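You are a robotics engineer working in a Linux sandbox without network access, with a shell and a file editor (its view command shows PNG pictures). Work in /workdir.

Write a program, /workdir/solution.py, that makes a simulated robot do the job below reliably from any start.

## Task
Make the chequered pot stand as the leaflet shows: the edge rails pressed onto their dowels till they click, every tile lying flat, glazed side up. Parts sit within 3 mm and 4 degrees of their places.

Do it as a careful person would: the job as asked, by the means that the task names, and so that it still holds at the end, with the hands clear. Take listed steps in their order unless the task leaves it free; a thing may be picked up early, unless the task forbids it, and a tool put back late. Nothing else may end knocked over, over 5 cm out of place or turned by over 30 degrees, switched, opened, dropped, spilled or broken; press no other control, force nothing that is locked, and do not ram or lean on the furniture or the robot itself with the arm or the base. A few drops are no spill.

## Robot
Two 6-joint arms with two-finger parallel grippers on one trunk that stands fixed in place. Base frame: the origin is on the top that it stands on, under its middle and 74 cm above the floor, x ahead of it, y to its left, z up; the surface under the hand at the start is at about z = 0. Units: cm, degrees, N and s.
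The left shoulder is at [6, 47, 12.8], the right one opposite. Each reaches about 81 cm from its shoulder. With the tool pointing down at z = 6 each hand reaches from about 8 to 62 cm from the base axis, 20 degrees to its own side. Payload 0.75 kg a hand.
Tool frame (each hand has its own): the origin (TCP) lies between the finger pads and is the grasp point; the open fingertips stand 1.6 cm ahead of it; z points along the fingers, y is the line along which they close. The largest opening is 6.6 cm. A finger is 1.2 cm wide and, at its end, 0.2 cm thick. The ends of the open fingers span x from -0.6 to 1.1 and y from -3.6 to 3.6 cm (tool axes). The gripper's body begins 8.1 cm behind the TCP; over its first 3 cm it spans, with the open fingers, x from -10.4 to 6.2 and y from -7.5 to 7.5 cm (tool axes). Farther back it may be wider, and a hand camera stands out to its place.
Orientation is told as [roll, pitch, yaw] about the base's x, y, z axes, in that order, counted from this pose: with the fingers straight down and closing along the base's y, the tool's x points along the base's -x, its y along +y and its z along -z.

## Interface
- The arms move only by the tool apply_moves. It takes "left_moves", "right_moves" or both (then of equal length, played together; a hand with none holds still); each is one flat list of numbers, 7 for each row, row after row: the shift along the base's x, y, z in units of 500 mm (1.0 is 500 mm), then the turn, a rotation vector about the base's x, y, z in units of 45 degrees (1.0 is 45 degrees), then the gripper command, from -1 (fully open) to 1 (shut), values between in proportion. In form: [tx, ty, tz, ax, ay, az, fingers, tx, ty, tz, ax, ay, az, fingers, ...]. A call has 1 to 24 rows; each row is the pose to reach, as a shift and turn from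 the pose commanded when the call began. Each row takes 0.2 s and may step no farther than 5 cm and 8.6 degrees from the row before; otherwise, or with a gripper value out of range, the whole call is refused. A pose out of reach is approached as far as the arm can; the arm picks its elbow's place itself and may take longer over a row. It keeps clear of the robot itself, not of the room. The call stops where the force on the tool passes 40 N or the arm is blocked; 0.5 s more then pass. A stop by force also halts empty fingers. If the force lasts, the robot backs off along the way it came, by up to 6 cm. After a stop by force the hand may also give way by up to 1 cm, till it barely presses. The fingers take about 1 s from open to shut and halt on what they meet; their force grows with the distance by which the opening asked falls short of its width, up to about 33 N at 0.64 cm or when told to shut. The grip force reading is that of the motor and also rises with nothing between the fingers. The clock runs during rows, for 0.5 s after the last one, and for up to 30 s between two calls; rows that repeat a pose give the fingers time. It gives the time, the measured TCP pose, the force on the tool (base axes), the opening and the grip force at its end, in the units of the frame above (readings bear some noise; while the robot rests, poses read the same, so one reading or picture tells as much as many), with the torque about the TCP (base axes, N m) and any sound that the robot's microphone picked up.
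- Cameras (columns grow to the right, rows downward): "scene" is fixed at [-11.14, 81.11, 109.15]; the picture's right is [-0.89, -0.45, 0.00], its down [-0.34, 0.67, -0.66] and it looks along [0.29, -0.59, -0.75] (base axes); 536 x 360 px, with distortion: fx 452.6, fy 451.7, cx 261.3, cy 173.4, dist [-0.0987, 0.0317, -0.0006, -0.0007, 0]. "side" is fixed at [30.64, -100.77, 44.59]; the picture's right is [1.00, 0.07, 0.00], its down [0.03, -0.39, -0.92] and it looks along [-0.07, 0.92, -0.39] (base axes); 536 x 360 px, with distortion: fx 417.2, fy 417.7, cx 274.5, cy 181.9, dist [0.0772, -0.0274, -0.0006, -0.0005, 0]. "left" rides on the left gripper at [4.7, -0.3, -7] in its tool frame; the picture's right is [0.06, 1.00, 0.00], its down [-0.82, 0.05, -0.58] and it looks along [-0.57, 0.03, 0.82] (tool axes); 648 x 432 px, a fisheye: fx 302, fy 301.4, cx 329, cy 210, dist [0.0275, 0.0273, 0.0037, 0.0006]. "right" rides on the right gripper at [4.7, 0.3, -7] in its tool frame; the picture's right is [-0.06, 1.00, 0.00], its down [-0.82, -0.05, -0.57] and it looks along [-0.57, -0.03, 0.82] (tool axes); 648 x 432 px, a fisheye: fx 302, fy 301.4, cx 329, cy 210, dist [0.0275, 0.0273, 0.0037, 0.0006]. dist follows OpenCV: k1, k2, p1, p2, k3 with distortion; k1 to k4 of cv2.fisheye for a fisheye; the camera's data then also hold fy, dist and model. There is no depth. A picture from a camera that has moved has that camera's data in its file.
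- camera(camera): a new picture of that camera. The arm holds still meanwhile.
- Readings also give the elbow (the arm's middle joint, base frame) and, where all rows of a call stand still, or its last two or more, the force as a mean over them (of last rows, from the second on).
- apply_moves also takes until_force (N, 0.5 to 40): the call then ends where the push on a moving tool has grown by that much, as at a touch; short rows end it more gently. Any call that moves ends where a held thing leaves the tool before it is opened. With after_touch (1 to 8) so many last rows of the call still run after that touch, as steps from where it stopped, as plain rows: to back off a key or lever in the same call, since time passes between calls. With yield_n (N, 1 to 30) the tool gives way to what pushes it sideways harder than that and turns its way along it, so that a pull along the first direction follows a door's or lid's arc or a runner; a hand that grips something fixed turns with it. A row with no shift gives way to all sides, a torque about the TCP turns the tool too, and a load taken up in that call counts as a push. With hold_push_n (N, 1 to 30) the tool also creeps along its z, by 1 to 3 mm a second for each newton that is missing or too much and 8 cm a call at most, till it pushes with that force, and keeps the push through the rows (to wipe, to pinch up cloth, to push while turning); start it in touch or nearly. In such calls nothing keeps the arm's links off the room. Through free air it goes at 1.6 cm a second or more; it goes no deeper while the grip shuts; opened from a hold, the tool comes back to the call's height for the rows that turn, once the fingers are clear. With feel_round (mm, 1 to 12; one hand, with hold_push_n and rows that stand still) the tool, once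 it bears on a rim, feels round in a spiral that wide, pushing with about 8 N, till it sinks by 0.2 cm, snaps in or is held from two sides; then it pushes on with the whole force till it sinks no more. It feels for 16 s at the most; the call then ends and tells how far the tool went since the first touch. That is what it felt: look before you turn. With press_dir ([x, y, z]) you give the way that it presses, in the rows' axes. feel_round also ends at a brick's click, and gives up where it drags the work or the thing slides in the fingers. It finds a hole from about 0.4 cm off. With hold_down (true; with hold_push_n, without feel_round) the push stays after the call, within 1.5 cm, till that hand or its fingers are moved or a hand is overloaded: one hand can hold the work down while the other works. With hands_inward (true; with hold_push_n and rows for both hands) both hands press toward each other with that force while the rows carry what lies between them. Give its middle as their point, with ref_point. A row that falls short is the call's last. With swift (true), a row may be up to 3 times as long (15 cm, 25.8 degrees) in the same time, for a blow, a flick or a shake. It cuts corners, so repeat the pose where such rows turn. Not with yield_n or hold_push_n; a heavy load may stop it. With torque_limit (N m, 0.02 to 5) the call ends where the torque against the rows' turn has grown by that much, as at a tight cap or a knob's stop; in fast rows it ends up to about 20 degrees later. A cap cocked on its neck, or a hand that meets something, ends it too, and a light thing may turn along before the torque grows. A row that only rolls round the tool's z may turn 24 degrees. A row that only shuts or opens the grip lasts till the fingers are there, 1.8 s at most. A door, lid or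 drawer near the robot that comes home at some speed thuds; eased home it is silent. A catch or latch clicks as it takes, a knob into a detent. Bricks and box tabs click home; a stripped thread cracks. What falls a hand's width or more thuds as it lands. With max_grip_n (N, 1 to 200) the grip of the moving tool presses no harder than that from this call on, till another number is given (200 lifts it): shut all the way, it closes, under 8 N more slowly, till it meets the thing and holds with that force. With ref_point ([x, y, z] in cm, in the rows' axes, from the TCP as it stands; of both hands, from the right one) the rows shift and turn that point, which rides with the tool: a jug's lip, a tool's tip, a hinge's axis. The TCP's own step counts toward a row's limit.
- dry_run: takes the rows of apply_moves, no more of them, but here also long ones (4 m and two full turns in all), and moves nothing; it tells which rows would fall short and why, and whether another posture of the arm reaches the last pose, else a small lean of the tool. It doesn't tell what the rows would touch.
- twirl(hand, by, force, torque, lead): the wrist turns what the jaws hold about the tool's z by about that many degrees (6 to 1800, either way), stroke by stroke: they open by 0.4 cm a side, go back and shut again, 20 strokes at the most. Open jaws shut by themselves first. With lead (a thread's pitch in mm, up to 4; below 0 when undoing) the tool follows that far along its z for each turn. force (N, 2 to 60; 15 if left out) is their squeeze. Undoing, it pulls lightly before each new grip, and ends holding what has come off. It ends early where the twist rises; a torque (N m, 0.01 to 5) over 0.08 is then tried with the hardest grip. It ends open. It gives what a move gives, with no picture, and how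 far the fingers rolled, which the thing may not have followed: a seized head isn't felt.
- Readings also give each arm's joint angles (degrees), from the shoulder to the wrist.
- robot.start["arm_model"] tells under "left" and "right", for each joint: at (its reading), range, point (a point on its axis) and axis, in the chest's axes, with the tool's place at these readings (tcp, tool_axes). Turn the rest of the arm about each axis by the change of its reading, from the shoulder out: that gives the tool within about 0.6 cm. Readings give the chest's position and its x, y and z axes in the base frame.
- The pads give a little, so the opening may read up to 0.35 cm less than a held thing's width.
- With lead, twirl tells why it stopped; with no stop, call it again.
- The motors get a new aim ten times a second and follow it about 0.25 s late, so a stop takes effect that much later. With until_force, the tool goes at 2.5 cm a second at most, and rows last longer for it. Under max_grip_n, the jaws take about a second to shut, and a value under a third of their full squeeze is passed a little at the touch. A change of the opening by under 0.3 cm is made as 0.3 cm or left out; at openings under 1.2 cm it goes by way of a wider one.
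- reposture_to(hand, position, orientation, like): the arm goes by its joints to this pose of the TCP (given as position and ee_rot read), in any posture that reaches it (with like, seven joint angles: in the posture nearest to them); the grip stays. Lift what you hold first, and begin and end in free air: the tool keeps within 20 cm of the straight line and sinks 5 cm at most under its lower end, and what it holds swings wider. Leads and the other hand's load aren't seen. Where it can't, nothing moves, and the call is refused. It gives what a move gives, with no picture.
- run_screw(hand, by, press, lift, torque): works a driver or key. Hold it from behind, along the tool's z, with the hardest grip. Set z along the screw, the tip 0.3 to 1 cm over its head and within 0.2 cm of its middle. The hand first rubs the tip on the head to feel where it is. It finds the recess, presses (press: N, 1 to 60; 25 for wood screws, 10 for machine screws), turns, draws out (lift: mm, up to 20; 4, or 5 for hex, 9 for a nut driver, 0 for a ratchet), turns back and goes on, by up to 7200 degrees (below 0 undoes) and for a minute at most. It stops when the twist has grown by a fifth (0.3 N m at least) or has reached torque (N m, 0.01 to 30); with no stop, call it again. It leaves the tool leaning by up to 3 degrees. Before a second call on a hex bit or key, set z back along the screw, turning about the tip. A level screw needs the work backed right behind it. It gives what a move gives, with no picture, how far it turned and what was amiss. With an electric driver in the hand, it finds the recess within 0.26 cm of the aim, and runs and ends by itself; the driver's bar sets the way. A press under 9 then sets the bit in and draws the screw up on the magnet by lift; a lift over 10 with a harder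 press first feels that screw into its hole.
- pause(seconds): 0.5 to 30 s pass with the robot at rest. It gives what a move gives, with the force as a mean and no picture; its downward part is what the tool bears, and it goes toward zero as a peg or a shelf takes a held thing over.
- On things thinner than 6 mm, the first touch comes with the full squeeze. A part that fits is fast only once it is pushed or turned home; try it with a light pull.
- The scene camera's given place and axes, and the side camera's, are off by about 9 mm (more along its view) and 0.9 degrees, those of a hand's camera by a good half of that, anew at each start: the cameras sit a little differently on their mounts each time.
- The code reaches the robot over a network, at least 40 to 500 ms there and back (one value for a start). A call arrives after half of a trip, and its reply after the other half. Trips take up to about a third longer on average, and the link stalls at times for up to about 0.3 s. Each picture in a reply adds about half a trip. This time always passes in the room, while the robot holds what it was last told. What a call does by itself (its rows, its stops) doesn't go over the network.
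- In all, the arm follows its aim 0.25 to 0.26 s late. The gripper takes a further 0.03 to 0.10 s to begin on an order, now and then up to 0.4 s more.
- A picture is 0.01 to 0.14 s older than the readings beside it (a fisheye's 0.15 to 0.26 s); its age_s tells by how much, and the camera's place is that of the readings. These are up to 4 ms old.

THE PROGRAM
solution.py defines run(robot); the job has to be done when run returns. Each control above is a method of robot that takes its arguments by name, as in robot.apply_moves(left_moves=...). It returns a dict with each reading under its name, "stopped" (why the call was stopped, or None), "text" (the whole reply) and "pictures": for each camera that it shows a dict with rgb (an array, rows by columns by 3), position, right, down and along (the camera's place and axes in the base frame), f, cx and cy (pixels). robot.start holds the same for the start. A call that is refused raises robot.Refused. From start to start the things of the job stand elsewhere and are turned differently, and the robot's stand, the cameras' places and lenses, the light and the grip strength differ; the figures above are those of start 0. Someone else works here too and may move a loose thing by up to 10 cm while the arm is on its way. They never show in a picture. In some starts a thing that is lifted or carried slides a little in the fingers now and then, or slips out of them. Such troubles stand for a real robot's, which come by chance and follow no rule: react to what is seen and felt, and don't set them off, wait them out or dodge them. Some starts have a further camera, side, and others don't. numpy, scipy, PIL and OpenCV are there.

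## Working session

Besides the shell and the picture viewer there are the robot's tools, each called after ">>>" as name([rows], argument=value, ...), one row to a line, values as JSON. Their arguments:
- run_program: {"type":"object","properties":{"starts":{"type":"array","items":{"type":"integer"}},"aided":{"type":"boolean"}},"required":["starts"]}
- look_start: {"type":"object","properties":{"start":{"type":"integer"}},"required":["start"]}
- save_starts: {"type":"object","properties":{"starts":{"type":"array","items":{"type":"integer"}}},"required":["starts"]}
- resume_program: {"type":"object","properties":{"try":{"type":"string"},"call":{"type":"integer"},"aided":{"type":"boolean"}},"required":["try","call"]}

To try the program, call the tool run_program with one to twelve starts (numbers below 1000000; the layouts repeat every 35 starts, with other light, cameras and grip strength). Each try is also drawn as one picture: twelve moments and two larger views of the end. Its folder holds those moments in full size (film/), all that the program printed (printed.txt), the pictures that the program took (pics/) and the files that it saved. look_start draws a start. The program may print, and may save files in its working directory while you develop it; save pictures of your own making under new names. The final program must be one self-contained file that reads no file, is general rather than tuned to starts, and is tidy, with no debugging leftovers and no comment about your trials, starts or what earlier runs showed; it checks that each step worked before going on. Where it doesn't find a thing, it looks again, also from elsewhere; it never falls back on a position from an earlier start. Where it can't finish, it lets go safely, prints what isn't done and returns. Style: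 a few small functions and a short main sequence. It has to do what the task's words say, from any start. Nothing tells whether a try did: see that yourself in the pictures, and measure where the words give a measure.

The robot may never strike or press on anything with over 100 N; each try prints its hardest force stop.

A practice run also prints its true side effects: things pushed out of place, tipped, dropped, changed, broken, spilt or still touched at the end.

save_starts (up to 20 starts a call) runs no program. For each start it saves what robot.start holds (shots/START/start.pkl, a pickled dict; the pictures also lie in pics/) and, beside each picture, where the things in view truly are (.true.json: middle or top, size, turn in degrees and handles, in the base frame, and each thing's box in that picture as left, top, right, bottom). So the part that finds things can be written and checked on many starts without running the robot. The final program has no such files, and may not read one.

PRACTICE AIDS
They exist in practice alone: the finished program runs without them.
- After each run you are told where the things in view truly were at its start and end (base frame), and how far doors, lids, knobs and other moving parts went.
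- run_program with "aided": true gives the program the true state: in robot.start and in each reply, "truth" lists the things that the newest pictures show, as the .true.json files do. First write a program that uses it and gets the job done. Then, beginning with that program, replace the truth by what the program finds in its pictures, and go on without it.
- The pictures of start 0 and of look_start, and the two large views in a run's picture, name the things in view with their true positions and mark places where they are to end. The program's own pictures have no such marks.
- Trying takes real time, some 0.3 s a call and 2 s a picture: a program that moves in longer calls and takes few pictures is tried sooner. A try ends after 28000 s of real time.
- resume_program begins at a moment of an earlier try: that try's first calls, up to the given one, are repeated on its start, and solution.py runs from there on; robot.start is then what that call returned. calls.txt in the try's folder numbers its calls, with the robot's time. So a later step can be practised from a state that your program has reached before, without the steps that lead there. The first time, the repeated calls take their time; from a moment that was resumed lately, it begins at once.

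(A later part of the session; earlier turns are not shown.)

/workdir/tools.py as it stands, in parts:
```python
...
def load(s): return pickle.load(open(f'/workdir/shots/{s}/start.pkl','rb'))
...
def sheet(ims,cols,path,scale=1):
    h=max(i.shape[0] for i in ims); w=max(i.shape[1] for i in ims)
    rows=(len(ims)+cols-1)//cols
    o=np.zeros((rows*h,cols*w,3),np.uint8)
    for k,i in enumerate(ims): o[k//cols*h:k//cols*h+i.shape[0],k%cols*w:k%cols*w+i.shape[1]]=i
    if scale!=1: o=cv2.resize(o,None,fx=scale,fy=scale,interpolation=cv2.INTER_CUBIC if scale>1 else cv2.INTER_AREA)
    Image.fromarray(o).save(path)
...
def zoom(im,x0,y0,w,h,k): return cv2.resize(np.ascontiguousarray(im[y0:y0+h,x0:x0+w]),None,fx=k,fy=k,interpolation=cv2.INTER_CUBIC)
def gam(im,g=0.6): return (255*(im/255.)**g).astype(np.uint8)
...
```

View /workdir/v/a.png

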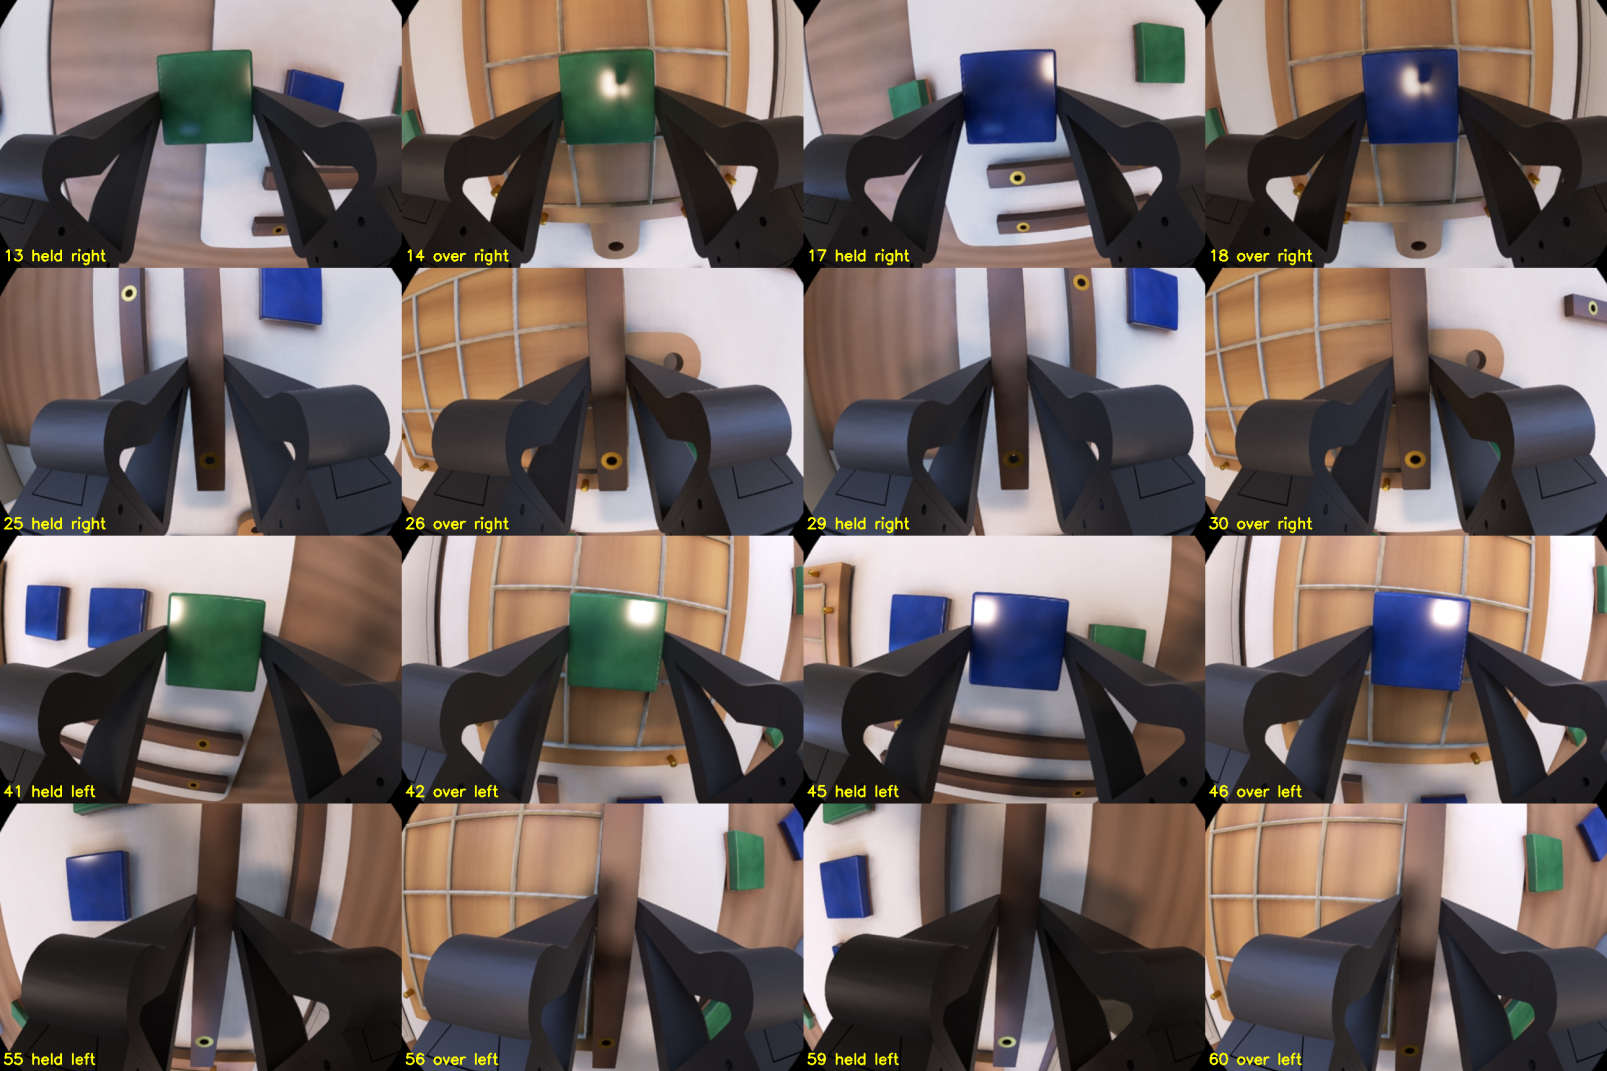

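View /workdir/runs/008_start1/film.png

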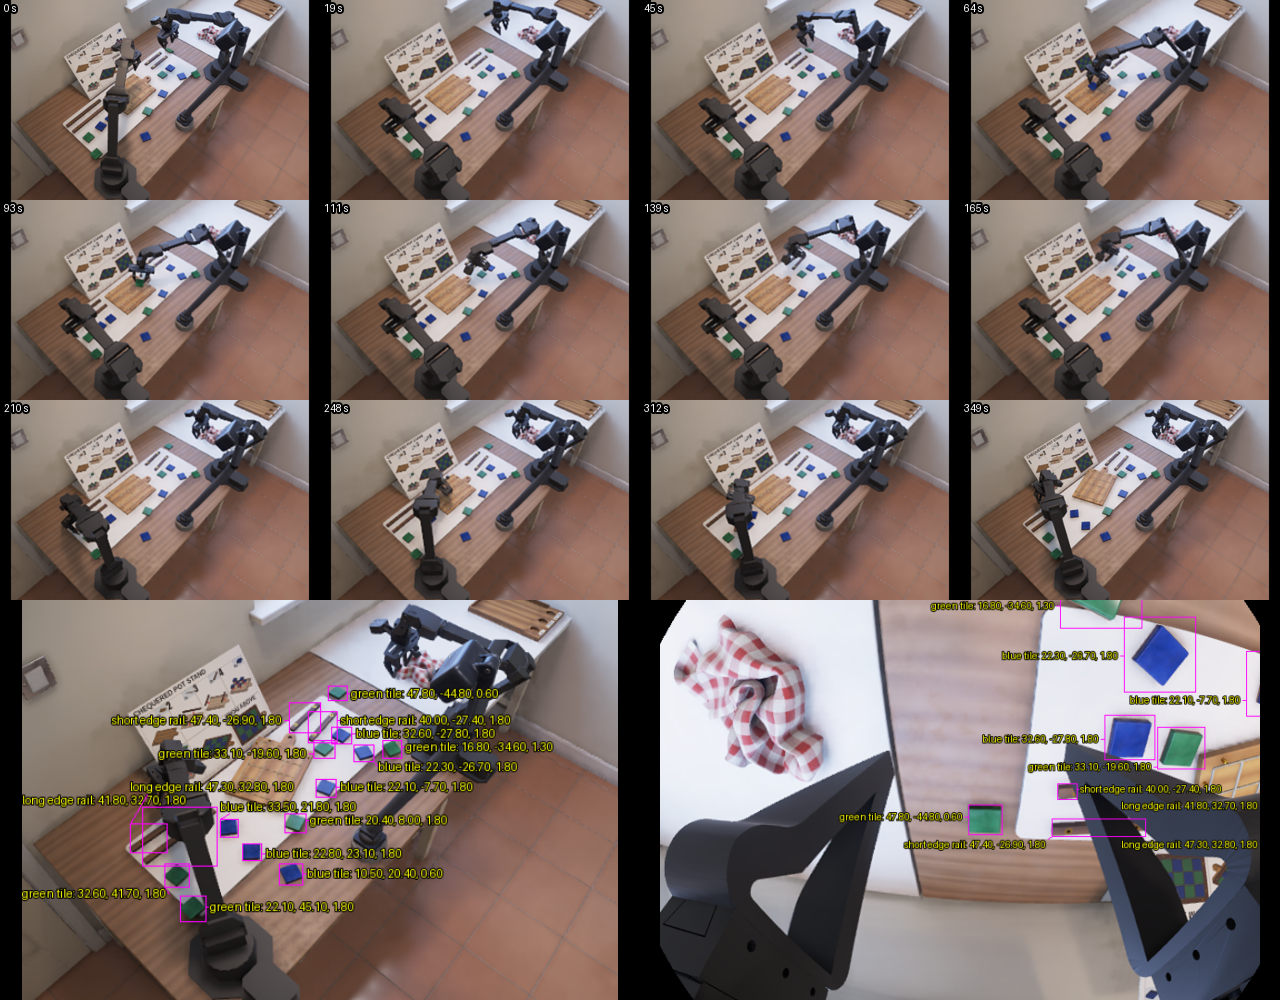

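```bash
cd /workdir
python - <<'E'
import pickle,numpy as np
for st in (0,1):
    L=pickle.load(open(f'runs/008_start{st}/log.pkl','rb'))
    last={}
    known=[(t['name'],np.array(t['centre'])) for t in L[0]['start']['truth']]
    for k,r in enumerate(L[1:],1):
        for t in r['truth']:
            c=np.array(t['centre']); d=[(np.linalg.norm(c-p),i) for i,(n,p) in enumerate(known) if n==t['name']]
            dd,i=min(d)
            if dd>.45: print(st,k,r['tag'],r['n'],r.get('t',{}).get('centre'),'moved',t['name'],known[i][1],c); known[i]=(t['name'],c)
E
```

```text
0 13 held right [35.0, -49.8, 1.8] moved green tile [ 35.  -49.8   1.8] [ 34.9 -50.1   5.6]
0 14 over right [35.0, -49.8, 1.8] moved green tile [16.8 -9.9  1.3] [36.9 -7.7  4. ]
0 15 high right [35.1, -42.0, 1.8] moved green tile [16.2  5.1  1.2] [16.8 -9.9  1.3]
0 15 high right [35.1, -42.0, 1.8] moved green tile [ 34.9 -50.1   5.6] [ 35.2 -50.8   1.5]
0 15 high right [35.1, -42.0, 1.8] moved green tile [16.8 -9.9  1.3] [16.2  5.1  1.2]
0 16 low right [35.1, -42.0, 1.8] moved green tile [16.2  5.1  1.2] [16.8 -9.9  1.3]
0 16 low right [35.1, -42.0, 1.8] moved green tile [16.8 -9.9  1.3] [16.2  5.1  1.2]
0 17 held right [35.1, -42.0, 1.8] moved green tile [16.2  5.1  1.2] [16.8 -9.9  1.3]
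0 17 held right [35.1, -42.0, 1.8] moved blue tile [ 35.1 -42.    1.8] [ 34.8 -42.2   5.6]
0 17 held right [35.1, -42.0, 1.8] moved green tile [16.8 -9.9  1.3] [16.2  5.1  1.2]
0 18 over right [35.1, -42.0, 1.8] moved green tile [16.2  5.1  1.2] [16.8 -9.9  1.3]
0 18 over right [35.1, -42.0, 1.8] moved blue tile [32.5 15.5  1.8] [36.9 -7.7  4. ]
0 18 over right [35.1, -42.0, 1.8] moved green tile [16.8 -9.9  1.3] [16.2  5.1  1.2]
0 18 over right [35.1, -42.0, 1.8] moved blue tile [32.5 23.5  1.8] [32.5 15.5  1.8]
0 19 high right [32.5, -29.5, 1.8] moved green tile [16.2  5.1  1.2] [16.8 -9.9  1.3]
0 19 high right [32.5, -29.5, 1.8] moved blue tile [32.5 15.5  1.8] [32.5 23.5  1.8]
0 19 high right [32.5, -29.5, 1.8] moved blue tile [ 34.8 -42.2   5.6] [ 35.1 -42.3   1.8]
0 19 high right [32.5, -29.5, 1.8] moved green tile [16.8 -9.9  1.3] [16.2  5.1  1.2]
0 19 high right [32.5, -29.5, 1.8] moved blue tile [32.5 23.5  1.8] [32.5 15.5  1.8]
0 20 low right [32.5, -29.5, 1.8] moved green tile [16.2  5.1  1.2] [16.8 -9.9  1.3]
0 20 low right [32.5, -29.5, 1.8] moved blue tile [32.5 15.5  1.8] [32.5 23.5  1.8]
0 20 low right [32.5, -29.5, 1.8] moved green tile [16.8 -9.9  1.3] [16.2  5.1  1.2]
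0 20 low right [32.5, -29.5, 1.8] moved blue tile [32.5 23.5  1.8] [32.5 15.5  1.8]
0 20 low right [32.5, -29.5, 1.8] moved green tile [ 32.5 -29.5   1.8] [ 30.3 -24.1   1.8]
0 21 high right [8.0, -15.7, 0.6] moved green tile [16.2  5.1  1.2] [16.8 -9.9  1.3]
0 21 high right [8.0, -15.7, 0.6] moved blue tile [32.5 15.5  1.8] [32.5 23.5  1.8]
0 21 high right [8.0, -15.7, 0.6] moved green tile [16.8 -9.9  1.3] [16.2  5.1  1.2]
0 21 high right [8.0, -15.7, 0.6] moved blue tile [32.5 23.5  1.8] [32.5 15.5  1.8]
0 22 low right [8.0, -15.7, 0.6] moved green tile [16.2  5.1  1.2] [16.8 -9.9  1.3]
0 22 low right [8.0, -15.7, 0.6] moved blue tile [32.5 15.5  1.8] [32.5 23.5  1.8]
0 22 low right [8.0, -15.7, 0.6] moved green tile [16.8 -9.9  1.3] [16.2  5.1  1.2]
0 22 low right [8.0, -15.7, 0.6] moved blue tile [32.5 23.5  1.8] [32.5 15.5  1.8]
0 23 high right [41.5, -37.0, 1.8] moved green tile [16.2  5.1  1.2] [16.8 -9.9  1.3]
0 23 high right [41.5, -37.0, 1.8] moved blue tile [32.5 15.5  1.8] [32.5 23.5  1.8]
0 23 high right [41.5, -37.0, 1.8] moved green tile [16.8 -9.9  1.3] [16.2  5.1  1.2]
0 23 high right [41.5, -37.0, 1.8] moved blue tile [32.5 23.5  1.8] [32.5 15.5  1.8]
0 24 low right [41.5, -37.0, 1.8] moved green tile [16.2  5.1  1.2] [16.8 -9.9  1.3]
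0 24 low right [41.5, -37.0, 1.8] moved blue tile [32.5 15.5  1.8] [32.5 23.5  1.8]
0 24 low right [41.5, -37.0, 1.8] moved green tile [16.8 -9.9  1.3] [16.2  5.1  1.2]
0 24 low right [41.5, -37.0, 1.8] moved blue tile [32.5 23.5  1.8] [32.5 15.5  1.8]
0 25 held right [41.5, -37.0, 1.8] moved green tile [16.2  5.1  1.2] [16.8 -9.9  1.3]
0 25 held right [41.5, -37.0, 1.8] moved blue tile [32.5 15.5  1.8] [32.5 23.5  1.8]
0 25 held right [41.5, -37.0, 1.8] moved green tile [16.8 -9.9  1.3] [16.2  5.1  1.2]
0 25 held right [41.5, -37.0, 1.8] moved blue tile [32.5 23.5  1.8] [32.5 15.5  1.8]
0 25 held right [41.5, -37.0, 1.8] moved short edge rail [ 41.5 -37.    1.8] [ 41.5 -37.1   5.5]
0 26 over right [41.5, -37.0, 1.8] moved green tile [16.2  5.1  1.2] [16.8 -9.9  1.3]
0 26 over right [41.5, -37.0, 1.8] moved blue tile [32.5 15.5  1.8] [32.5 23.5  1.8]
0 26 over right [41.5, -37.0, 1.8] moved green tile [16.8 -9.9  1.3] [16.2  5.1  1.2]
0 26 over right [41.5, -37.0, 1.8] moved blue tile [32.5 23.5  1.8] [32.5 15.5  1.8]
0 26 over right [41.5, -37.0, 1.8] moved short edge rail [ 41.5 -37.1   5.5] [ 37.3 -16.2   4.9]
0 27 high right [47.0, -37.0, 1.8] moved green tile [16.2  5.1  1.2] [16.8 -9.9  1.3]
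0 27 high right [47.0, -37.0, 1.8] moved blue tile [32.5 15.5  1.8] [32.5 23.5  1.8]
0 27 high right [47.0, -37.0, 1.8] moved green tile [16.8 -9.9  1.3] [16.2  5.1  1.2]
0 27 high right [47.0, -37.0, 1.8] moved blue tile [32.5 23.5  1.8] [32.5 15.5  1.8]
0 27 high right [47.0, -37.0, 1.8] moved short edge rail [ 47.  -37.    1.8] [ 41.8 -37.2   1.8]
0 27 high right [47.0, -37.0, 1.8] moved short edge rail [ 41.8 -37.2   1.8] [ 47.  -37.    1.8]
0 28 low right [47.0, -37.0, 1.8] moved green tile [16.2  5.1  1.2] [16.8 -9.9  1.3]
0 28 low right [47.0, -37.0, 1.8] moved blue tile [32.5 15.5  1.8] [32.5 23.5  1.8]
0 28 low right [47.0, -37.0, 1.8] moved green tile [16.8 -9.9  1.3] [16.2  5.1  1.2]
0 28 low right [47.0, -37.0, 1.8] moved blue tile [32.5 23.5  1.8] [32.5 15.5  1.8]
0 28 low right [47.0, -37.0, 1.8] moved short edge rail [ 47.  -37.    1.8] [ 41.8 -37.2   1.8]
0 28 low right [47.0, -37.0, 1.8] moved short edge rail [ 41.8 -37.2   1.8] [ 47.  -37.    1.8]
0 29 held right [47.0, -37.0, 1.8] moved green tile [16.2  5.1  1.2] [16.8 -9.9  1.3]
0 29 held right [47.0, -37.0, 1.8] moved blue tile [32.5 15.5  1.8] [32.5 23.5  1.8]
0 29 held right [47.0, -37.0, 1.8] moved green tile [16.8 -9.9  1.3] [16.2  5.1  1.2]
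0 29 held right [47.0, -37.0, 1.8] moved blue tile [32.5 23.5  1.8] [32.5 15.5  1.8]
0 29 held right [47.0, -37.0, 1.8] moved short edge rail [ 47.  -37.    1.8] [ 41.8 -37.2   1.8]
0 29 held right [47.0, -37.0, 1.8] moved short edge rail [ 41.8 -37.2   1.8] [ 47.1 -37.2   5.4]
0 30 over right [47.0, -37.0, 1.8] moved green tile [16.2  5.1  1.2] [16.8 -9.9  1.3]
0 30 over right [47.0, -37.0, 1.8] moved blue tile [32.5 15.5  1.8] [32.5 23.5  1.8]
0 30 over right [47.0, -37.0, 1.8] moved green tile [16.8 -9.9  1.3] [16.2  5.1  1.2]
0 30 over right [47.0, -37.0, 1.8] moved blue tile [32.5 23.5  1.8] [32.5 15.5  1.8]
0 30 over right [47.0, -37.0, 1.8] moved short edge rail [ 47.1 -37.2   5.4] [ 41.8 -37.2   1.8]
0 31 survey left None moved green tile [16.2  5.1  1.2] [16.8 -9.9  1.3]
0 31 survey left None moved blue tile [32.5 15.5  1.8] [32.5 23.5  1.8]
0 31 survey left None moved green tile [16.8 -9.9  1.3] [16.2  5.1  1.2]
0 31 survey left None moved blue tile [32.5 23.5  1.8] [32.5 15.5  1.8]
0 31 survey left None moved short edge rail [ 41.8 -37.2   1.8] [ 47.3 -37.2   1.8]
0 32 survey left None moved green tile [16.2  5.1  1.2] [16.8 -9.9  1.3]
0 32 survey left None moved blue tile [32.5 15.5  1.8] [32.5 23.5  1.8]
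0 32 survey left None moved green tile [16.8 -9.9  1.3] [16.2  5.1  1.2]
0 32 survey left None moved blue tile [32.5 23.5  1.8] [32.5 15.5  1.8]
0 32 survey left None moved short edge rail [ 47.3 -37.2   1.8] [ 41.8 -37.2   1.8]
0 32 survey left None moved short edge rail [ 41.8 -37.2   1.8] [ 47.3 -37.2   1.8]
0 33 survey left None moved green tile [16.2  5.1  1.2] [16.8 -9.9  1.3]
0 33 survey left None moved blue tile [32.5 15.5  1.8] [32.5 23.5  1.8]
0 33 survey left None moved green tile [16.8 -9.9  1.3] [16.2  5.1  1.2]
0 33 survey left None moved blue tile [32.5 23.5  1.8] [32.5 15.5  1.8]
0 33 survey left None moved short edge rail [ 47.3 -37.2   1.8] [ 41.8 -37.2   1.8]
0 33 survey left None moved short edge rail [ 41.8 -37.2   1.8] [ 47.3 -37.2   1.8]
0 34 survey left None moved green tile [16.2  5.1  1.2] [16.8 -9.9  1.3]
0 34 survey left None moved blue tile [32.5 15.5  1.8] [32.5 23.5  1.8]
0 34 survey left None moved green tile [16.8 -9.9  1.3] [16.2  5.1  1.2]
0 34 survey left None moved blue tile [32.5 23.5  1.8] [32.5 15.5  1.8]
0 34 survey left None moved short edge rail [ 47.3 -37.2   1.8] [ 41.8 -37.2   1.8]
0 34 survey left None moved short edge rail [ 41.8 -37.2   1.8] [ 47.3 -37.2   1.8]
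0 35 survey left None moved green tile [16.2  5.1  1.2] [16.8 -9.9  1.3]
0 35 survey left None moved blue tile [32.5 15.5  1.8] [32.5 23.5  1.8]
0 35 survey left None moved green tile [16.8 -9.9  1.3] [16.2  5.1  1.2]
0 35 survey left None moved blue tile [32.5 23.5  1.8] [32.5 15.5  1.8]
0 35 survey left None moved short edge rail [ 47.3 -37.2   1.8] [ 41.8 -37.2   1.8]
0 35 survey left None moved short edge rail [ 41.8 -37.2   1.8] [ 47.3 -37.2   1.8]
0 36 survey left None moved green tile [16.2  5.1  1.2] [16.8 -9.9  1.3]
0 36 survey left None moved blue tile [32.5 15.5  1.8] [32.5 23.5  1.8]
0 36 survey left None moved green tile [16.8 -9.9  1.3] [16.2  5.1  1.2]
0 36 survey left None moved blue tile [32.5 23.5  1.8] [32.5 15.5  1.8]
0 36 survey left None moved short edge rail [ 47.3 -37.2   1.8] [ 41.8 -37.2   1.8]
0 36 survey left None moved short edge rail [ 41.8 -37.2   1.8] [ 47.3 -37.2   1.8]
0 37 high left [18.1, 33.3, 1.5] moved green tile [16.2  5.1  1.2] [16.8 -9.9  1.3]
0 37 high left [18.1, 33.3, 1.5] moved blue tile [32.5 15.5  1.8] [32.5 23.5  1.8]
0 37 high left [18.1, 33.3, 1.5] moved green tile [16.8 -9.9  1.3] [16.2  5.1  1.2]
0 37 high left [18.1, 33.3, 1.5] moved blue tile [32.5 23.5  1.8] [32.5 15.5  1.8]
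0 37 high left [18.1, 33.3, 1.5] moved short edge rail [ 47.3 -37.2   1.8] [ 41.8 -37.2   1.8]
0 37 high left [18.1, 33.3, 1.5] moved short edge rail [ 41.8 -37.2   1.8] [ 47.3 -37.2   1.8]
0 38 low left [18.1, 33.3, 1.5] moved green tile [16.2  5.1  1.2] [16.8 -9.9  1.3]
0 38 low left [18.1, 33.3, 1.5] moved blue tile [32.5 15.5  1.8] [32.5 23.5  1.8]
0 38 low left [18.1, 33.3, 1.5] moved green tile [16.8 -9.9  1.3] [16.2  5.1  1.2]
0 38 low left [18.1, 33.3, 1.5] moved blue tile [32.5 23.5  1.8] [32.5 15.5  1.8]
0 38 low left [18.1, 33.3, 1.5] moved short edge rail [ 47.3 -37.2   1.8] [ 41.8 -37.2   1.8]
0 38 low left [18.1, 33.3, 1.5] moved short edge rail [ 41.8 -37.2   1.8] [ 47.3 -37.2   1.8]
0 39 high left [32.5, 31.5, 1.8] moved green tile [16.2  5.1  1.2] [16.8 -9.9  1.3]
0 39 high left [32.5, 31.5, 1.8] moved blue tile [32.5 15.5  1.8] [32.5 23.5  1.8]
0 39 high left [32.5, 31.5, 1.8] moved green tile [16.8 -9.9  1.3] [16.2  5.1  1.2]
0 39 high left [32.5, 31.5, 1.8] moved blue tile [32.5 23.5  1.8] [32.5 15.5  1.8]
0 39 high left [32.5, 31.5, 1.8] moved short edge rail [ 47.3 -37.2   1.8] [ 41.8 -37.2   1.8]
0 39 high left [32.5, 31.5, 1.8] moved short edge rail [ 41.8 -37.2   1.8] [ 47.3 -37.2   1.8]
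0 40 low left [32.5, 31.5, 1.8] moved green tile [16.2  5.1  1.2] [16.8 -9.9  1.3]
0 40 low left [32.5, 31.5, 1.8] moved blue tile [32.5 15.5  1.8] [32.5 23.5  1.8]
0 40 low left [32.5, 31.5, 1.8] moved green tile [16.8 -9.9  1.3] [16.2  5.1  1.2]
0 40 low left [32.5, 31.5, 1.8] moved blue tile [32.5 23.5  1.8] [32.5 15.5  1.8]
0 40 low left [32.5, 31.5, 1.8] moved short edge rail [ 47.3 -37.2   1.8] [ 41.8 -37.2   1.8]
0 40 low left [32.5, 31.5, 1.8] moved short edge rail [ 41.8 -37.2   1.8] [ 47.3 -37.2   1.8]
0 41 held left [32.5, 31.5, 1.8] moved green tile [32.5 31.5  1.8] [32.6 31.   5.6]
0 41 held left [32.5, 31.5, 1.8] moved green tile [16.2  5.1  1.2] [16.8 -9.9  1.3]
0 41 held left [32.5, 31.5, 1.8] moved blue tile [32.5 15.5  1.8] [32.5 23.5  1.8]
0 41 held left [32.5, 31.5, 1.8] moved green tile [16.8 -9.9  1.3] [16.2  5.1  1.2]
0 41 held left [32.5, 31.5, 1.8] moved blue tile [32.5 23.5  1.8] [32.5 15.5  1.8]
0 41 held left [32.5, 31.5, 1.8] moved short edge rail [ 47.3 -37.2   1.8] [ 41.8 -37.2   1.8]
0 41 held left [32.5, 31.5, 1.8] moved short edge rail [ 41.8 -37.2   1.8] [ 47.3 -37.2   1.8]
0 42 over left [32.5, 31.5, 1.8] moved green tile [36.9 -7.7  4. ] [37.1 -2.1  4.4]
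0 42 over left [32.5, 31.5, 1.8] moved green tile [16.2  5.1  1.2] [16.8 -9.9  1.3]
0 42 over left [32.5, 31.5, 1.8] moved blue tile [32.5 15.5  1.8] [32.5 23.5  1.8]
0 42 over left [32.5, 31.5, 1.8] moved green tile [16.8 -9.9  1.3] [16.2  5.1  1.2]
0 42 over left [32.5, 31.5, 1.8] moved blue tile [32.5 23.5  1.8] [32.5 15.5  1.8]
0 42 over left [32.5, 31.5, 1.8] moved short edge rail [ 47.3 -37.2   1.8] [ 41.8 -37.2   1.8]
0 42 over left [32.5, 31.5, 1.8] moved short edge rail [ 41.8 -37.2   1.8] [ 47.3 -37.2   1.8]
0 43 high left [32.5, 23.5, 1.8] moved green tile [32.6 31.   5.6] [32.7 31.   1.8]
0 43 high left [32.5, 23.5, 1.8] moved green tile [16.2  5.1  1.2] [16.8 -9.9  1.3]
0 43 high left [32.5, 23.5, 1.8] moved blue tile [32.5 15.5  1.8] [32.5 23.5  1.8]
0 43 high left [32.5, 23.5, 1.8] moved green tile [16.8 -9.9  1.3] [16.2  5.1  1.2]
0 43 high left [32.5, 23.5, 1.8] moved blue tile [32.5 23.5  1.8] [32.5 15.5  1.8]
0 43 high left [32.5, 23.5, 1.8] moved short edge rail [ 47.3 -37.2   1.8] [ 41.8 -37.2   1.8]
0 43 high left [32.5, 23.5, 1.8] moved short edge rail [ 41.8 -37.2   1.8] [ 47.3 -37.2   1.8]
0 44 low left [32.5, 23.5, 1.8] moved green tile [16.2  5.1  1.2] [16.8 -9.9  1.3]
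0 44 low left [32.5, 23.5, 1.8] moved blue tile [32.5 15.5  1.8] [32.5 23.5  1.8]
0 44 low left [32.5, 23.5, 1.8] moved green tile [16.8 -9.9  1.3] [16.2  5.1  1.2]
0 44 low left [32.5, 23.5, 1.8] moved blue tile [32.5 23.5  1.8] [32.5 15.5  1.8]
0 44 low left [32.5, 23.5, 1.8] moved short edge rail [ 47.3 -37.2   1.8] [ 41.8 -37.2   1.8]
0 44 low left [32.5, 23.5, 1.8] moved short edge rail [ 41.8 -37.2   1.8] [ 47.3 -37.2   1.8]
0 45 held left [32.5, 23.5, 1.8] moved green tile [16.2  5.1  1.2] [16.8 -9.9  1.3]
0 45 held left [32.5, 23.5, 1.8] moved blue tile [32.5 15.5  1.8] [32.4 23.1  5.5]
0 45 held left [32.5, 23.5, 1.8] moved green tile [16.8 -9.9  1.3] [16.2  5.1  1.2]
0 45 held left [32.5, 23.5, 1.8] moved blue tile [32.4 23.1  5.5] [32.5 15.5  1.8]
0 45 held left [32.5, 23.5, 1.8] moved short edge rail [ 47.3 -37.2   1.8] [ 41.8 -37.2   1.8]
0 45 held left [32.5, 23.5, 1.8] moved short edge rail [ 41.8 -37.2   1.8] [ 47.3 -37.2   1.8]
0 46 over left [32.5, 23.5, 1.8] moved green tile [16.2  5.1  1.2] [16.8 -9.9  1.3]
0 46 over left [32.5, 23.5, 1.8] moved blue tile [36.9 -7.7  4. ] [37.2 -2.1  4.7]
0 46 over left [32.5, 23.5, 1.8] moved green tile [16.8 -9.9  1.3] [16.2  5.1  1.2]
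0 46 over left [32.5, 23.5, 1.8] moved short edge rail [ 47.3 -37.2   1.8] [ 41.8 -37.2   1.8]
0 46 over left [32.5, 23.5, 1.8] moved short edge rail [ 41.8 -37.2   1.8] [ 47.3 -37.2   1.8]
0 47 high left [16.2, 5.1, 1.2] moved green tile [16.2  5.1  1.2] [16.8 -9.9  1.3]
0 47 high left [16.2, 5.1, 1.2] moved blue tile [32.5 15.5  1.8] [32.6 23.   1.8]
0 47 high left [16.2, 5.1, 1.2] moved green tile [16.8 -9.9  1.3] [16.2  5.1  1.2]
0 47 high left [16.2, 5.1, 1.2] moved blue tile [32.6 23.   1.8] [32.5 15.5  1.8]
0 47 high left [16.2, 5.1, 1.2] moved short edge rail [ 47.3 -37.2   1.8] [ 41.8 -37.2   1.8]
0 47 high left [16.2, 5.1, 1.2] moved short edge rail [ 41.8 -37.2   1.8] [ 47.3 -37.2   1.8]
0 48 low left [16.2, 5.1, 1.2] moved green tile [16.2  5.1  1.2] [16.8 -9.9  1.3]
< truncated lines 178-211 >
... rail [ 47.3 -37.2   1.8] [ 41.8 -37.2   1.8]
0 53 high left [41.5, 22.8, 1.8] moved short edge rail [ 41.8 -37.2   1.8] [ 47.3 -37.2   1.8]
0 54 low left [41.5, 22.8, 1.8] moved green tile [16.2  5.1  1.2] [16.8 -9.9  1.3]
0 54 low left [41.5, 22.8, 1.8] moved blue tile [32.5 15.5  1.8] [32.6 23.   1.8]
0 54 low left [41.5, 22.8, 1.8] moved green tile [16.8 -9.9  1.3] [16.2  5.1  1.2]
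0 54 low left [41.5, 22.8, 1.8] moved blue tile [32.6 23.   1.8] [32.5 15.5  1.8]
0 54 low left [41.5, 22.8, 1.8] moved short edge rail [ 47.3 -37.2   1.8] [ 41.8 -37.2   1.8]
0 54 low left [41.5, 22.8, 1.8] moved short edge rail [ 41.8 -37.2   1.8] [ 47.3 -37.2   1.8]
0 55 held left [41.5, 22.8, 1.8] moved green tile [16.2  5.1  1.2] [16.8 -9.9  1.3]
0 55 held left [41.5, 22.8, 1.8] moved blue tile [32.5 15.5  1.8] [32.6 23.   1.8]
0 55 held left [41.5, 22.8, 1.8] moved green tile [16.8 -9.9  1.3] [16.2  5.1  1.2]
0 55 held left [41.5, 22.8, 1.8] moved blue tile [32.6 23.   1.8] [32.5 15.5  1.8]
0 55 held left [41.5, 22.8, 1.8] moved long edge rail [41.5 22.8  1.8] [40.8 22.9  4.9]
0 55 held left [41.5, 22.8, 1.8] moved short edge rail [ 47.3 -37.2   1.8] [ 41.8 -37.2   1.8]
0 55 held left [41.5, 22.8, 1.8] moved short edge rail [ 41.8 -37.2   1.8] [ 47.3 -37.2   1.8]
0 56 over left [41.5, 22.8, 1.8] moved green tile [16.2  5.1  1.2] [16.8 -9.9  1.3]
0 56 over left [41.5, 22.8, 1.8] moved blue tile [32.5 15.5  1.8] [32.6 23.   1.8]
0 56 over left [41.5, 22.8, 1.8] moved green tile [16.8 -9.9  1.3] [16.2  5.1  1.2]
0 56 over left [41.5, 22.8, 1.8] moved blue tile [32.6 23.   1.8] [32.5 15.5  1.8]
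0 56 over left [41.5, 22.8, 1.8] moved long edge rail [40.8 22.9  4.9] [28.2 -5.   5.2]
0 56 over left [41.5, 22.8, 1.8] moved short edge rail [ 47.3 -37.2   1.8] [ 41.8 -37.2   1.8]
0 56 over left [41.5, 22.8, 1.8] moved short edge rail [ 41.8 -37.2   1.8] [ 47.3 -37.2   1.8]
0 57 high left [47.0, 22.8, 1.8] moved green tile [16.2  5.1  1.2] [16.8 -9.9  1.3]
0 57 high left [47.0, 22.8, 1.8] moved blue tile [32.5 15.5  1.8] [32.6 23.   1.8]
0 57 high left [47.0, 22.8, 1.8] moved green tile [16.8 -9.9  1.3] [16.2  5.1  1.2]
0 57 high left [47.0, 22.8, 1.8] moved blue tile [32.6 23.   1.8] [32.5 15.5  1.8]
0 57 high left [47.0, 22.8, 1.8] moved long edge rail [47.  22.8  1.8] [40.9 22.9  1.8]
0 57 high left [47.0, 22.8, 1.8] moved long edge rail [40.9 22.9  1.8] [47.  22.8  1.8]
0 57 high left [47.0, 22.8, 1.8] moved short edge rail [ 47.3 -37.2   1.8] [ 41.8 -37.2   1.8]
0 57 high left [47.0, 22.8, 1.8] moved short edge rail [ 41.8 -37.2   1.8] [ 47.3 -37.2   1.8]
0 58 low left [47.0, 22.8, 1.8] moved green tile [16.2  5.1  1.2] [16.8 -9.9  1.3]
0 58 low left [47.0, 22.8, 1.8] moved blue tile [32.5 15.5  1.8] [32.6 23.   1.8]
0 58 low left [47.0, 22.8, 1.8] moved green tile [16.8 -9.9  1.3] [16.2  5.1  1.2]
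0 58 low left [47.0, 22.8, 1.8] moved blue tile [32.6 23.   1.8] [32.5 15.5  1.8]
0 58 low left [47.0, 22.8, 1.8] moved long edge rail [47.  22.8  1.8] [40.9 22.9  1.8]
0 58 low left [47.0, 22.8, 1.8] moved long edge rail [40.9 22.9  1.8] [47.  22.8  1.8]
0 58 low left [47.0, 22.8, 1.8] moved short edge rail [ 47.3 -37.2   1.8] [ 41.8 -37.2   1.8]
0 58 low left [47.0, 22.8, 1.8] moved short edge rail [ 41.8 -37.2   1.8] [ 47.3 -37.2   1.8]
0 59 held left [47.0, 22.8, 1.8] moved green tile [16.2  5.1  1.2] [16.8 -9.9  1.3]
0 59 held left [47.0, 22.8, 1.8] moved blue tile [32.5 15.5  1.8] [32.6 23.   1.8]
0 59 held left [47.0, 22.8, 1.8] moved green tile [16.8 -9.9  1.3] [16.2  5.1  1.2]
0 59 held left [47.0, 22.8, 1.8] moved blue tile [32.6 23.   1.8] [32.5 15.5  1.8]
0 59 held left [47.0, 22.8, 1.8] moved long edge rail [47.  22.8  1.8] [40.9 22.9  1.8]
0 59 held left [47.0, 22.8, 1.8] moved long edge rail [40.9 22.9  1.8] [46.4 22.9  4.6]
0 59 held left [47.0, 22.8, 1.8] moved short edge rail [ 47.3 -37.2   1.8] [ 41.8 -37.2   1.8]
0 59 held left [47.0, 22.8, 1.8] moved short edge rail [ 41.8 -37.2   1.8] [ 47.3 -37.2   1.8]
0 60 over left [47.0, 22.8, 1.8] moved green tile [16.2  5.1  1.2] [16.8 -9.9  1.3]
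0 60 over left [47.0, 22.8, 1.8] moved blue tile [32.5 15.5  1.8] [32.5 23.   1.8]
0 60 over left [47.0, 22.8, 1.8] moved green tile [16.8 -9.9  1.3] [16.2  5.1  1.2]
0 60 over left [47.0, 22.8, 1.8] moved blue tile [32.5 23.   1.8] [32.5 15.5  1.8]
0 60 over left [47.0, 22.8, 1.8] moved long edge rail [46.4 22.9  4.6] [40.9 22.9  1.8]
0 60 over left [47.0, 22.8, 1.8] moved short edge rail [ 47.3 -37.2   1.8] [ 41.8 -37.2   1.8]
0 60 over left [47.0, 22.8, 1.8] moved short edge rail [ 41.8 -37.2   1.8] [ 47.3 -37.2   1.8]
1 12 low right [43.9, -40.8, 1.5] moved green tile [ 43.9 -40.8   1.5] [ 47.8 -44.8   0.6]
1 15 held right [32.5, -27.5, 1.8] moved blue tile [ 32.5 -27.5   1.8] [ 32.3 -27.9   5.3]
1 16 over right [32.5, -27.5, 1.8] moved blue tile [22.1 -7.7  1.8] [36.8  2.9  4. ]
1 17 high right [32.5, -19.5, 1.8] moved blue tile [36.8  2.9  4. ] [22.1 -7.7  1.8]
1 17 high right [32.5, -19.5, 1.8] moved blue tile [ 32.3 -27.9   5.3] [ 32.6 -27.8   1.8]
1 19 held right [32.5, -19.5, 1.8] moved green tile [ 32.5 -19.5   1.8] [ 32.8 -19.7   5.1]
1 20 over right [32.5, -19.5, 1.8] moved green tile [20.4  8.   1.8] [36.9  3.1  3.7]
1 21 high right [22.3, -26.7, 1.8] moved green tile [36.9  3.1  3.7] [20.4  8.   1.8]
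1 21 high right [22.3, -26.7, 1.8] moved green tile [ 32.8 -19.7   5.1] [ 33.1 -19.6   1.8]
1 27 high right [47.0, -27.0, 1.8] moved short edge rail [ 41.5 -27.    1.8] [ 40.  -27.4   1.8]
1 29 held right [47.0, -27.0, 1.8] moved short edge rail [ 47.  -27.    1.8] [ 47.4 -27.1   5.3]
1 30 over right [47.0, -27.0, 1.8] moved short edge rail [ 40.  -27.4   1.8] [37.1 -5.8  4.7]
1 31 survey left None moved short edge rail [ 47.4 -27.1   5.3] [ 40.  -27.4   1.8]
1 31 survey left None moved short edge rail [ 40.  -27.4   1.8] [ 47.4 -26.9   1.8]
1 32 survey left None moved short edge rail [ 47.4 -26.9   1.8] [ 40.  -27.4   1.8]
1 32 survey left None moved short edge rail [ 40.  -27.4   1.8] [ 47.4 -26.9   1.8]
1 33 survey left None moved short edge rail [ 47.4 -26.9   1.8] [ 40.  -27.4   1.8]
1 33 survey left None moved short edge rail [ 40.  -27.4   1.8] [ 47.4 -26.9   1.8]
1 34 survey left None moved short edge rail [ 47.4 -26.9   1.8] [ 40.  -27.4   1.8]
1 34 survey left None moved short edge rail [ 40.  -27.4   1.8] [ 47.4 -26.9   1.8]
1 35 survey left None moved short edge rail [ 47.4 -26.9   1.8] [ 40.  -27.4   1.8]
1 35 survey left None moved short edge rail [ 40.  -27.4   1.8] [ 47.4 -26.9   1.8]
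1 36 survey left None moved short edge rail [ 47.4 -26.9   1.8] [ 40.  -27.4   1.8]
1 36 survey left None moved short edge rail [ 40.  -27.4   1.8] [ 47.4 -26.9   1.8]
1 37 high left [10.5, 20.4, 0.6] moved short edge rail [ 47.4 -26.9   1.8] [ 40.  -27.4   1.8]
1 37 high left [10.5, 20.4, 0.6] moved short edge rail [ 40.  -27.4   1.8] [ 47.4 -26.9   1.8]
1 38 low left [10.5, 20.4, 0.6] moved short edge rail [ 47.4 -26.9   1.8] [ 40.  -27.4   1.8]
1 38 low left [10.5, 20.4, 0.6] moved short edge rail [ 40.  -27.4   1.8] [ 47.4 -26.9   1.8]
1 39 high left [32.5, 41.5, 1.8] moved short edge rail [ 47.4 -26.9   1.8] [ 40.  -27.4   1.8]
1 39 high left [32.5, 41.5, 1.8] moved short edge rail [ 40.  -27.4   1.8] [ 47.4 -26.9   1.8]
1 40 low left [32.5, 41.5, 1.8] moved short edge rail [ 47.4 -26.9   1.8] [ 40.  -27.4   1.8]
1 40 low left [32.5, 41.5, 1.8] moved short edge rail [ 40.  -27.4   1.8] [ 47.4 -26.9   1.8]
1 41 held left [32.5, 41.5, 1.8] moved green tile [32.5 41.5  1.8] [32.5 41.6  5.7]
1 41 held left [32.5, 41.5, 1.8] moved short edge rail [ 47.4 -26.9   1.8] [ 40.  -27.4   1.8]
1 41 held left [32.5, 41.5, 1.8] moved short edge rail [ 40.  -27.4   1.8] [ 47.4 -26.9   1.8]
1 42 over left [32.5, 41.5, 1.8] moved green tile [20.4  8.   1.8] [36.8  7.7  4.1]
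1 42 over left [32.5, 41.5, 1.8] moved green tile [36.8  7.7  4.1] [20.4  8.   1.8]
1 42 over left [32.5, 41.5, 1.8] moved short edge rail [ 47.4 -26.9   1.8] [ 40.  -27.4   1.8]
1 42 over left [32.5, 41.5, 1.8] moved short edge rail [ 40.  -27.4   1.8] [ 47.4 -26.9   1.8]
1 43 high left [32.8, 32.5, 1.8] moved green tile [32.5 41.6  5.7] [32.6 41.7  1.8]
1 43 high left [32.8, 32.5, 1.8] moved short edge rail [ 47.4 -26.9   1.8] [ 40.  -27.4   1.8]
1 43 high left [32.8, 32.5, 1.8] moved short edge rail [ 40.  -27.4   1.8] [ 47.4 -26.9   1.8]
1 44 low left [32.8, 32.5, 1.8] moved short edge rail [ 47.4 -26.9   1.8] [ 40.  -27.4   1.8]
1 44 low left [32.8, 32.5, 1.8] moved short edge rail [ 40.  -27.4   1.8] [ 47.4 -26.9   1.8]
1 45 held left [32.8, 32.5, 1.8] moved blue tile [32.8 32.5  1.8] [32.6 32.7  5.4]
1 45 held left [32.8, 32.5, 1.8] moved short edge rail [ 47.4 -26.9   1.8] [ 40.  -27.4   1.8]
1 45 held left [32.8, 32.5, 1.8] moved short edge rail [ 40.  -27.4   1.8] [ 47.4 -26.9   1.8]
1 46 over left [32.8, 32.5, 1.8] moved blue tile [32.5 25.5  1.8] [36.9  7.7  4.1]
1 46 over left [32.8, 32.5, 1.8] moved blue tile [32.6 32.7  5.4] [32.5 25.5  1.8]
1 46 over left [32.8, 32.5, 1.8] moved short edge rail [ 47.4 -26.9   1.8] [ 40.  -27.4   1.8]
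1 46 over left [32.8, 32.5, 1.8] moved short edge rail [ 40.  -27.4   1.8] [ 47.4 -26.9   1.8]
1 47 high left [20.4, 8.0, 1.8] moved blue tile [32.5 25.5  1.8] [32.7 32.6  1.8]
1 47 high left [20.4, 8.0, 1.8] moved blue tile [32.7 32.6  1.8] [32.5 25.5  1.8]
1 47 high left [20.4, 8.0, 1.8] moved short edge rail [ 47.4 -26.9   1.8] [ 40.  -27.4   1.8]
1 47 high left [20.4, 8.0, 1.8] moved short edge rail [ 40.  -27.4   1.8] [ 47.4 -26.9   1.8]
1 48 low left [20.4, 8.0, 1.8] moved blue tile [32.5 25.5  1.8] [32.7 32.6  1.8]
1 48 low left [20.4, 8.0, 1.8] moved blue tile [32.7 32.6  1.8] [32.5 25.5  1.8]
1 48 low left [20.4, 8.0, 1.8] moved short edge rail [ 47.4 -26.9   1.8] [ 40.  -27.4   1.8]
1 48 low left [20.4, 8.0, 1.8] moved short edge rail [ 40.  -27.4   1.8] [ 47.4 -26.9   1.8]
1 49 high left [32.5, 25.5, 1.8] moved blue tile [32.5 25.5  1.8] [32.7 32.6  1.8]
1 49 high left [32.5, 25.5, 1.8] moved blue tile [32.7 32.6  1.8] [32.5 25.5  1.8]
1 49 high left [32.5, 25.5, 1.8] moved short edge rail [ 47.4 -26.9   1.8] [ 40.  -27.4   1.8]
1 49 high left [32.5, 25.5, 1.8] moved short edge rail [ 40.  -27.4   1.8] [ 47.4 -26.9   1.8]
1 50 low left [32.5, 25.5, 1.8] moved blue tile [32.5 25.5  1.8] [32.7 32.6  1.8]
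1 50 low left [32.5, 25.5, 1.8] moved blue tile [32.7 32.6  1.8] [32.5 25.5  1.8]
1 50 low left [32.5, 25.5, 1.8] moved short edge rail [ 47.4 -26.9   1.8] [ 40.  -27.4   1.8]
1 50 low left [32.5, 25.5, 1.8] moved short edge rail [ 40.  -27.4   1.8] [ 47.4 -26.9   1.8]
1 51 high left [22.1, 45.1, 1.8] moved blue tile [32.5 25.5  1.8] [32.7 32.6  1.8]
1 51 high left [22.1, 45.1, 1.8] moved blue tile [32.7 32.6  1.8] [32.5 25.5  1.8]
1 51 high left [22.1, 45.1, 1.8] moved short edge rail [ 47.4 -26.9   1.8] [ 40.  -27.4   1.8]
1 51 high left [22.1, 45.1, 1.8] moved short edge rail [ 40.  -27.4   1.8] [ 47.4 -26.9   1.8]
1 52 low left [22.1, 45.1, 1.8] moved blue tile [32.5 25.5  1.8] [32.7 32.6  1.8]
1 52 low left [22.1, 45.1, 1.8] moved blue tile [32.7 32.6  1.8] [32.5 25.5  1.8]
1 52 low left [22.1, 45.1, 1.8] moved short edge rail [ 47.4 -26.9   1.8] [ 40.  -27.4   1.8]
1 52 low left [22.1, 45.1, 1.8] moved short edge rail [ 40.  -27.4   1.8] [ 47.4 -26.9   1.8]
1 53 high left [41.5, 32.8, 1.8] moved blue tile [32.5 25.5  1.8] [32.7 32.6  1.8]
1 53 high left [41.5, 32.8, 1.8] moved blue tile [32.7 32.6  1.8] [32.5 25.5  1.8]
1 53 high left [41.5, 32.8, 1.8] moved short edge rail [ 47.4 -26.9   1.8] [ 40.  -27.4   1.8]
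1 53 high left [41.5, 32.8, 1.8] moved short edge rail [ 40.  -27.4   1.8] [ 47.4 -26.9   1.8]
1 54 low left [41.5, 32.8, 1.8] moved blue tile [32.5 25.5  1.8] [32.7 32.6  1.8]
1 54 low left [41.5, 32.8, 1.8] moved blue tile [32.7 32.6  1.8] [32.5 25.5  1.8]
1 54 low left [41.5, 32.8, 1.8] moved short edge rail [ 47.4 -26.9   1.8] [ 40.  -27.4   1.8]
1 54 low left [41.5, 32.8, 1.8] moved short edge rail [ 40.  -27.4   1.8] [ 47.4 -26.9   1.8]
1 55 held left [41.5, 32.8, 1.8] moved blue tile [32.5 25.5  1.8] [32.7 32.6  1.8]
1 55 held left [41.5, 32.8, 1.8] moved blue tile [32.7 32.6  1.8] [32.5 25.5  1.8]
1 55 held left [41.5, 32.8, 1.8] moved long edge rail [41.5 32.8  1.8] [41.5 33.   5.3]
1 55 held left [41.5, 32.8, 1.8] moved short edge rail [ 47.4 -26.9   1.8] [ 40.  -27.4   1.8]
1 55 held left [41.5, 32.8, 1.8] moved short edge rail [ 40.  -27.4   1.8] [ 47.4 -26.9   1.8]
1 56 over left [41.5, 32.8, 1.8] moved blue tile [32.5 25.5  1.8] [27.5 25.4  1.8]
1 56 over left [41.5, 32.8, 1.8] moved blue tile [27.5 25.4  1.8] [33.5 22.9  1.8]
1 56 over left [41.5, 32.8, 1.8] moved long edge rail [41.5 33.   5.3] [28.   5.   4.4]
1 56 over left [41.5, 32.8, 1.8] moved short edge rail [ 47.4 -26.9   1.8] [ 40.  -27.4   1.8]
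1 56 over left [41.5, 32.8, 1.8] moved short edge rail [ 40.  -27.4   1.8] [ 47.4 -26.9   1.8]
1 57 high left [47.0, 32.8, 1.8] moved blue tile [33.5 22.9  1.8] [30.5 29.1  1.8]
1 57 high left [47.0, 32.8, 1.8] moved blue tile [30.5 29.1  1.8] [33.5 22.9  1.8]
1 57 high left [47.0, 32.8, 1.8] moved long edge rail [47.  32.8  1.8] [41.8 32.7  1.8]
1 57 high left [47.0, 32.8, 1.8] moved long edge rail [41.8 32.7  1.8] [47.  32.8  1.8]
1 57 high left [47.0, 32.8, 1.8] moved short edge rail [ 47.4 -26.9   1.8] [ 40.  -27.4   1.8]
1 57 high left [47.0, 32.8, 1.8] moved short edge rail [ 40.  -27.4   1.8] [ 47.4 -26.9   1.8]
1 58 low left [47.0, 32.8, 1.8] moved blue tile [33.5 22.9  1.8] [30.5 29.1  1.8]
1 58 low left [47.0, 32.8, 1.8] moved blue tile [30.5 29.1  1.8] [33.5 22.9  1.8]
1 58 low left [47.0, 32.8, 1.8] moved long edge rail [47.  32.8  1.8] [41.8 32.7  1.8]
1 58 low left [47.0, 32.8, 1.8] moved long edge rail [41.8 32.7  1.8] [47.  32.8  1.8]
1 58 low left [47.0, 32.8, 1.8] moved short edge rail [ 47.4 -26.9   1.8] [ 40.  -27.4   1.8]
1 58 low left [47.0, 32.8, 1.8] moved short edge rail [ 40.  -27.4   1.8] [ 47.4 -26.9   1.8]
1 59 held left [47.0, 32.8, 1.8] moved blue tile [33.5 22.9  1.8] [30.5 29.1  1.8]
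1 59 held left [47.0, 32.8, 1.8] moved blue tile [30.5 29.1  1.8] [33.5 22.9  1.8]
1 59 held left [47.0, 32.8, 1.8] moved long edge rail [47.  32.8  1.8] [41.8 32.7  1.8]
1 59 held left [47.0, 32.8, 1.8] moved long edge rail [41.8 32.7  1.8] [47.1 33.   5.1]
1 59 held left [47.0, 32.8, 1.8] moved short edge rail [ 47.4 -26.9   1.8] [ 40.  -27.4   1.8]
1 59 held left [47.0, 32.8, 1.8] moved short edge rail [ 40.  -27.4   1.8] [ 47.4 -26.9   1.8]
1 60 over left [47.0, 32.8, 1.8] moved blue tile [33.5 22.9  1.8] [22.6 19.7  1.8]
1 60 over left [47.0, 32.8, 1.8] moved blue tile [22.6 19.7  1.8] [33.5 21.8  1.8]
1 60 over left [47.0, 32.8, 1.8] moved long edge rail [47.1 33.   5.1] [41.8 32.7  1.8]
1 60 over left [47.0, 32.8, 1.8] moved long edge rail [28.   5.   4.4] [28.2  4.9  4.8]
1 60 over left [47.0, 32.8, 1.8] moved short edge rail [ 47.4 -26.9   1.8] [ 40.  -27.4   1.8]
1 60 over left [47.0, 32.8, 1.8] moved short edge rail [ 40.  -27.4   1.8] [ 47.4 -26.9   1.8]
```

```bash
cd /workdir
python - <<'E'
from tools import *
L=pickle.load(open('runs/008_start0/log.pkl','rb')); M=pickle.load(open('runs/008_start1/log.pkl','rb'))
ims=[zoom(gam(L[8]['pic']['rgb'],.8),200,40,260,220,2),zoom(gam(L[10]['pic']['rgb'],.8),200,40,260,220,2),zoom(gam(M[2]['pic']['rgb'],.8),388,0,260,220,2),
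zoom(gam(L[56]['pic']['rgb'],.8),510,20,130,110,4),zoom(gam(L[26]['pic']['rgb'],.7),270,270,130,110,4),zoom(gam(M[53]['pic']['rgb'],.7),200,150,260,220,2)]
sheet(ims,3,'v/a.png')
E
```

```text
(no output)
```

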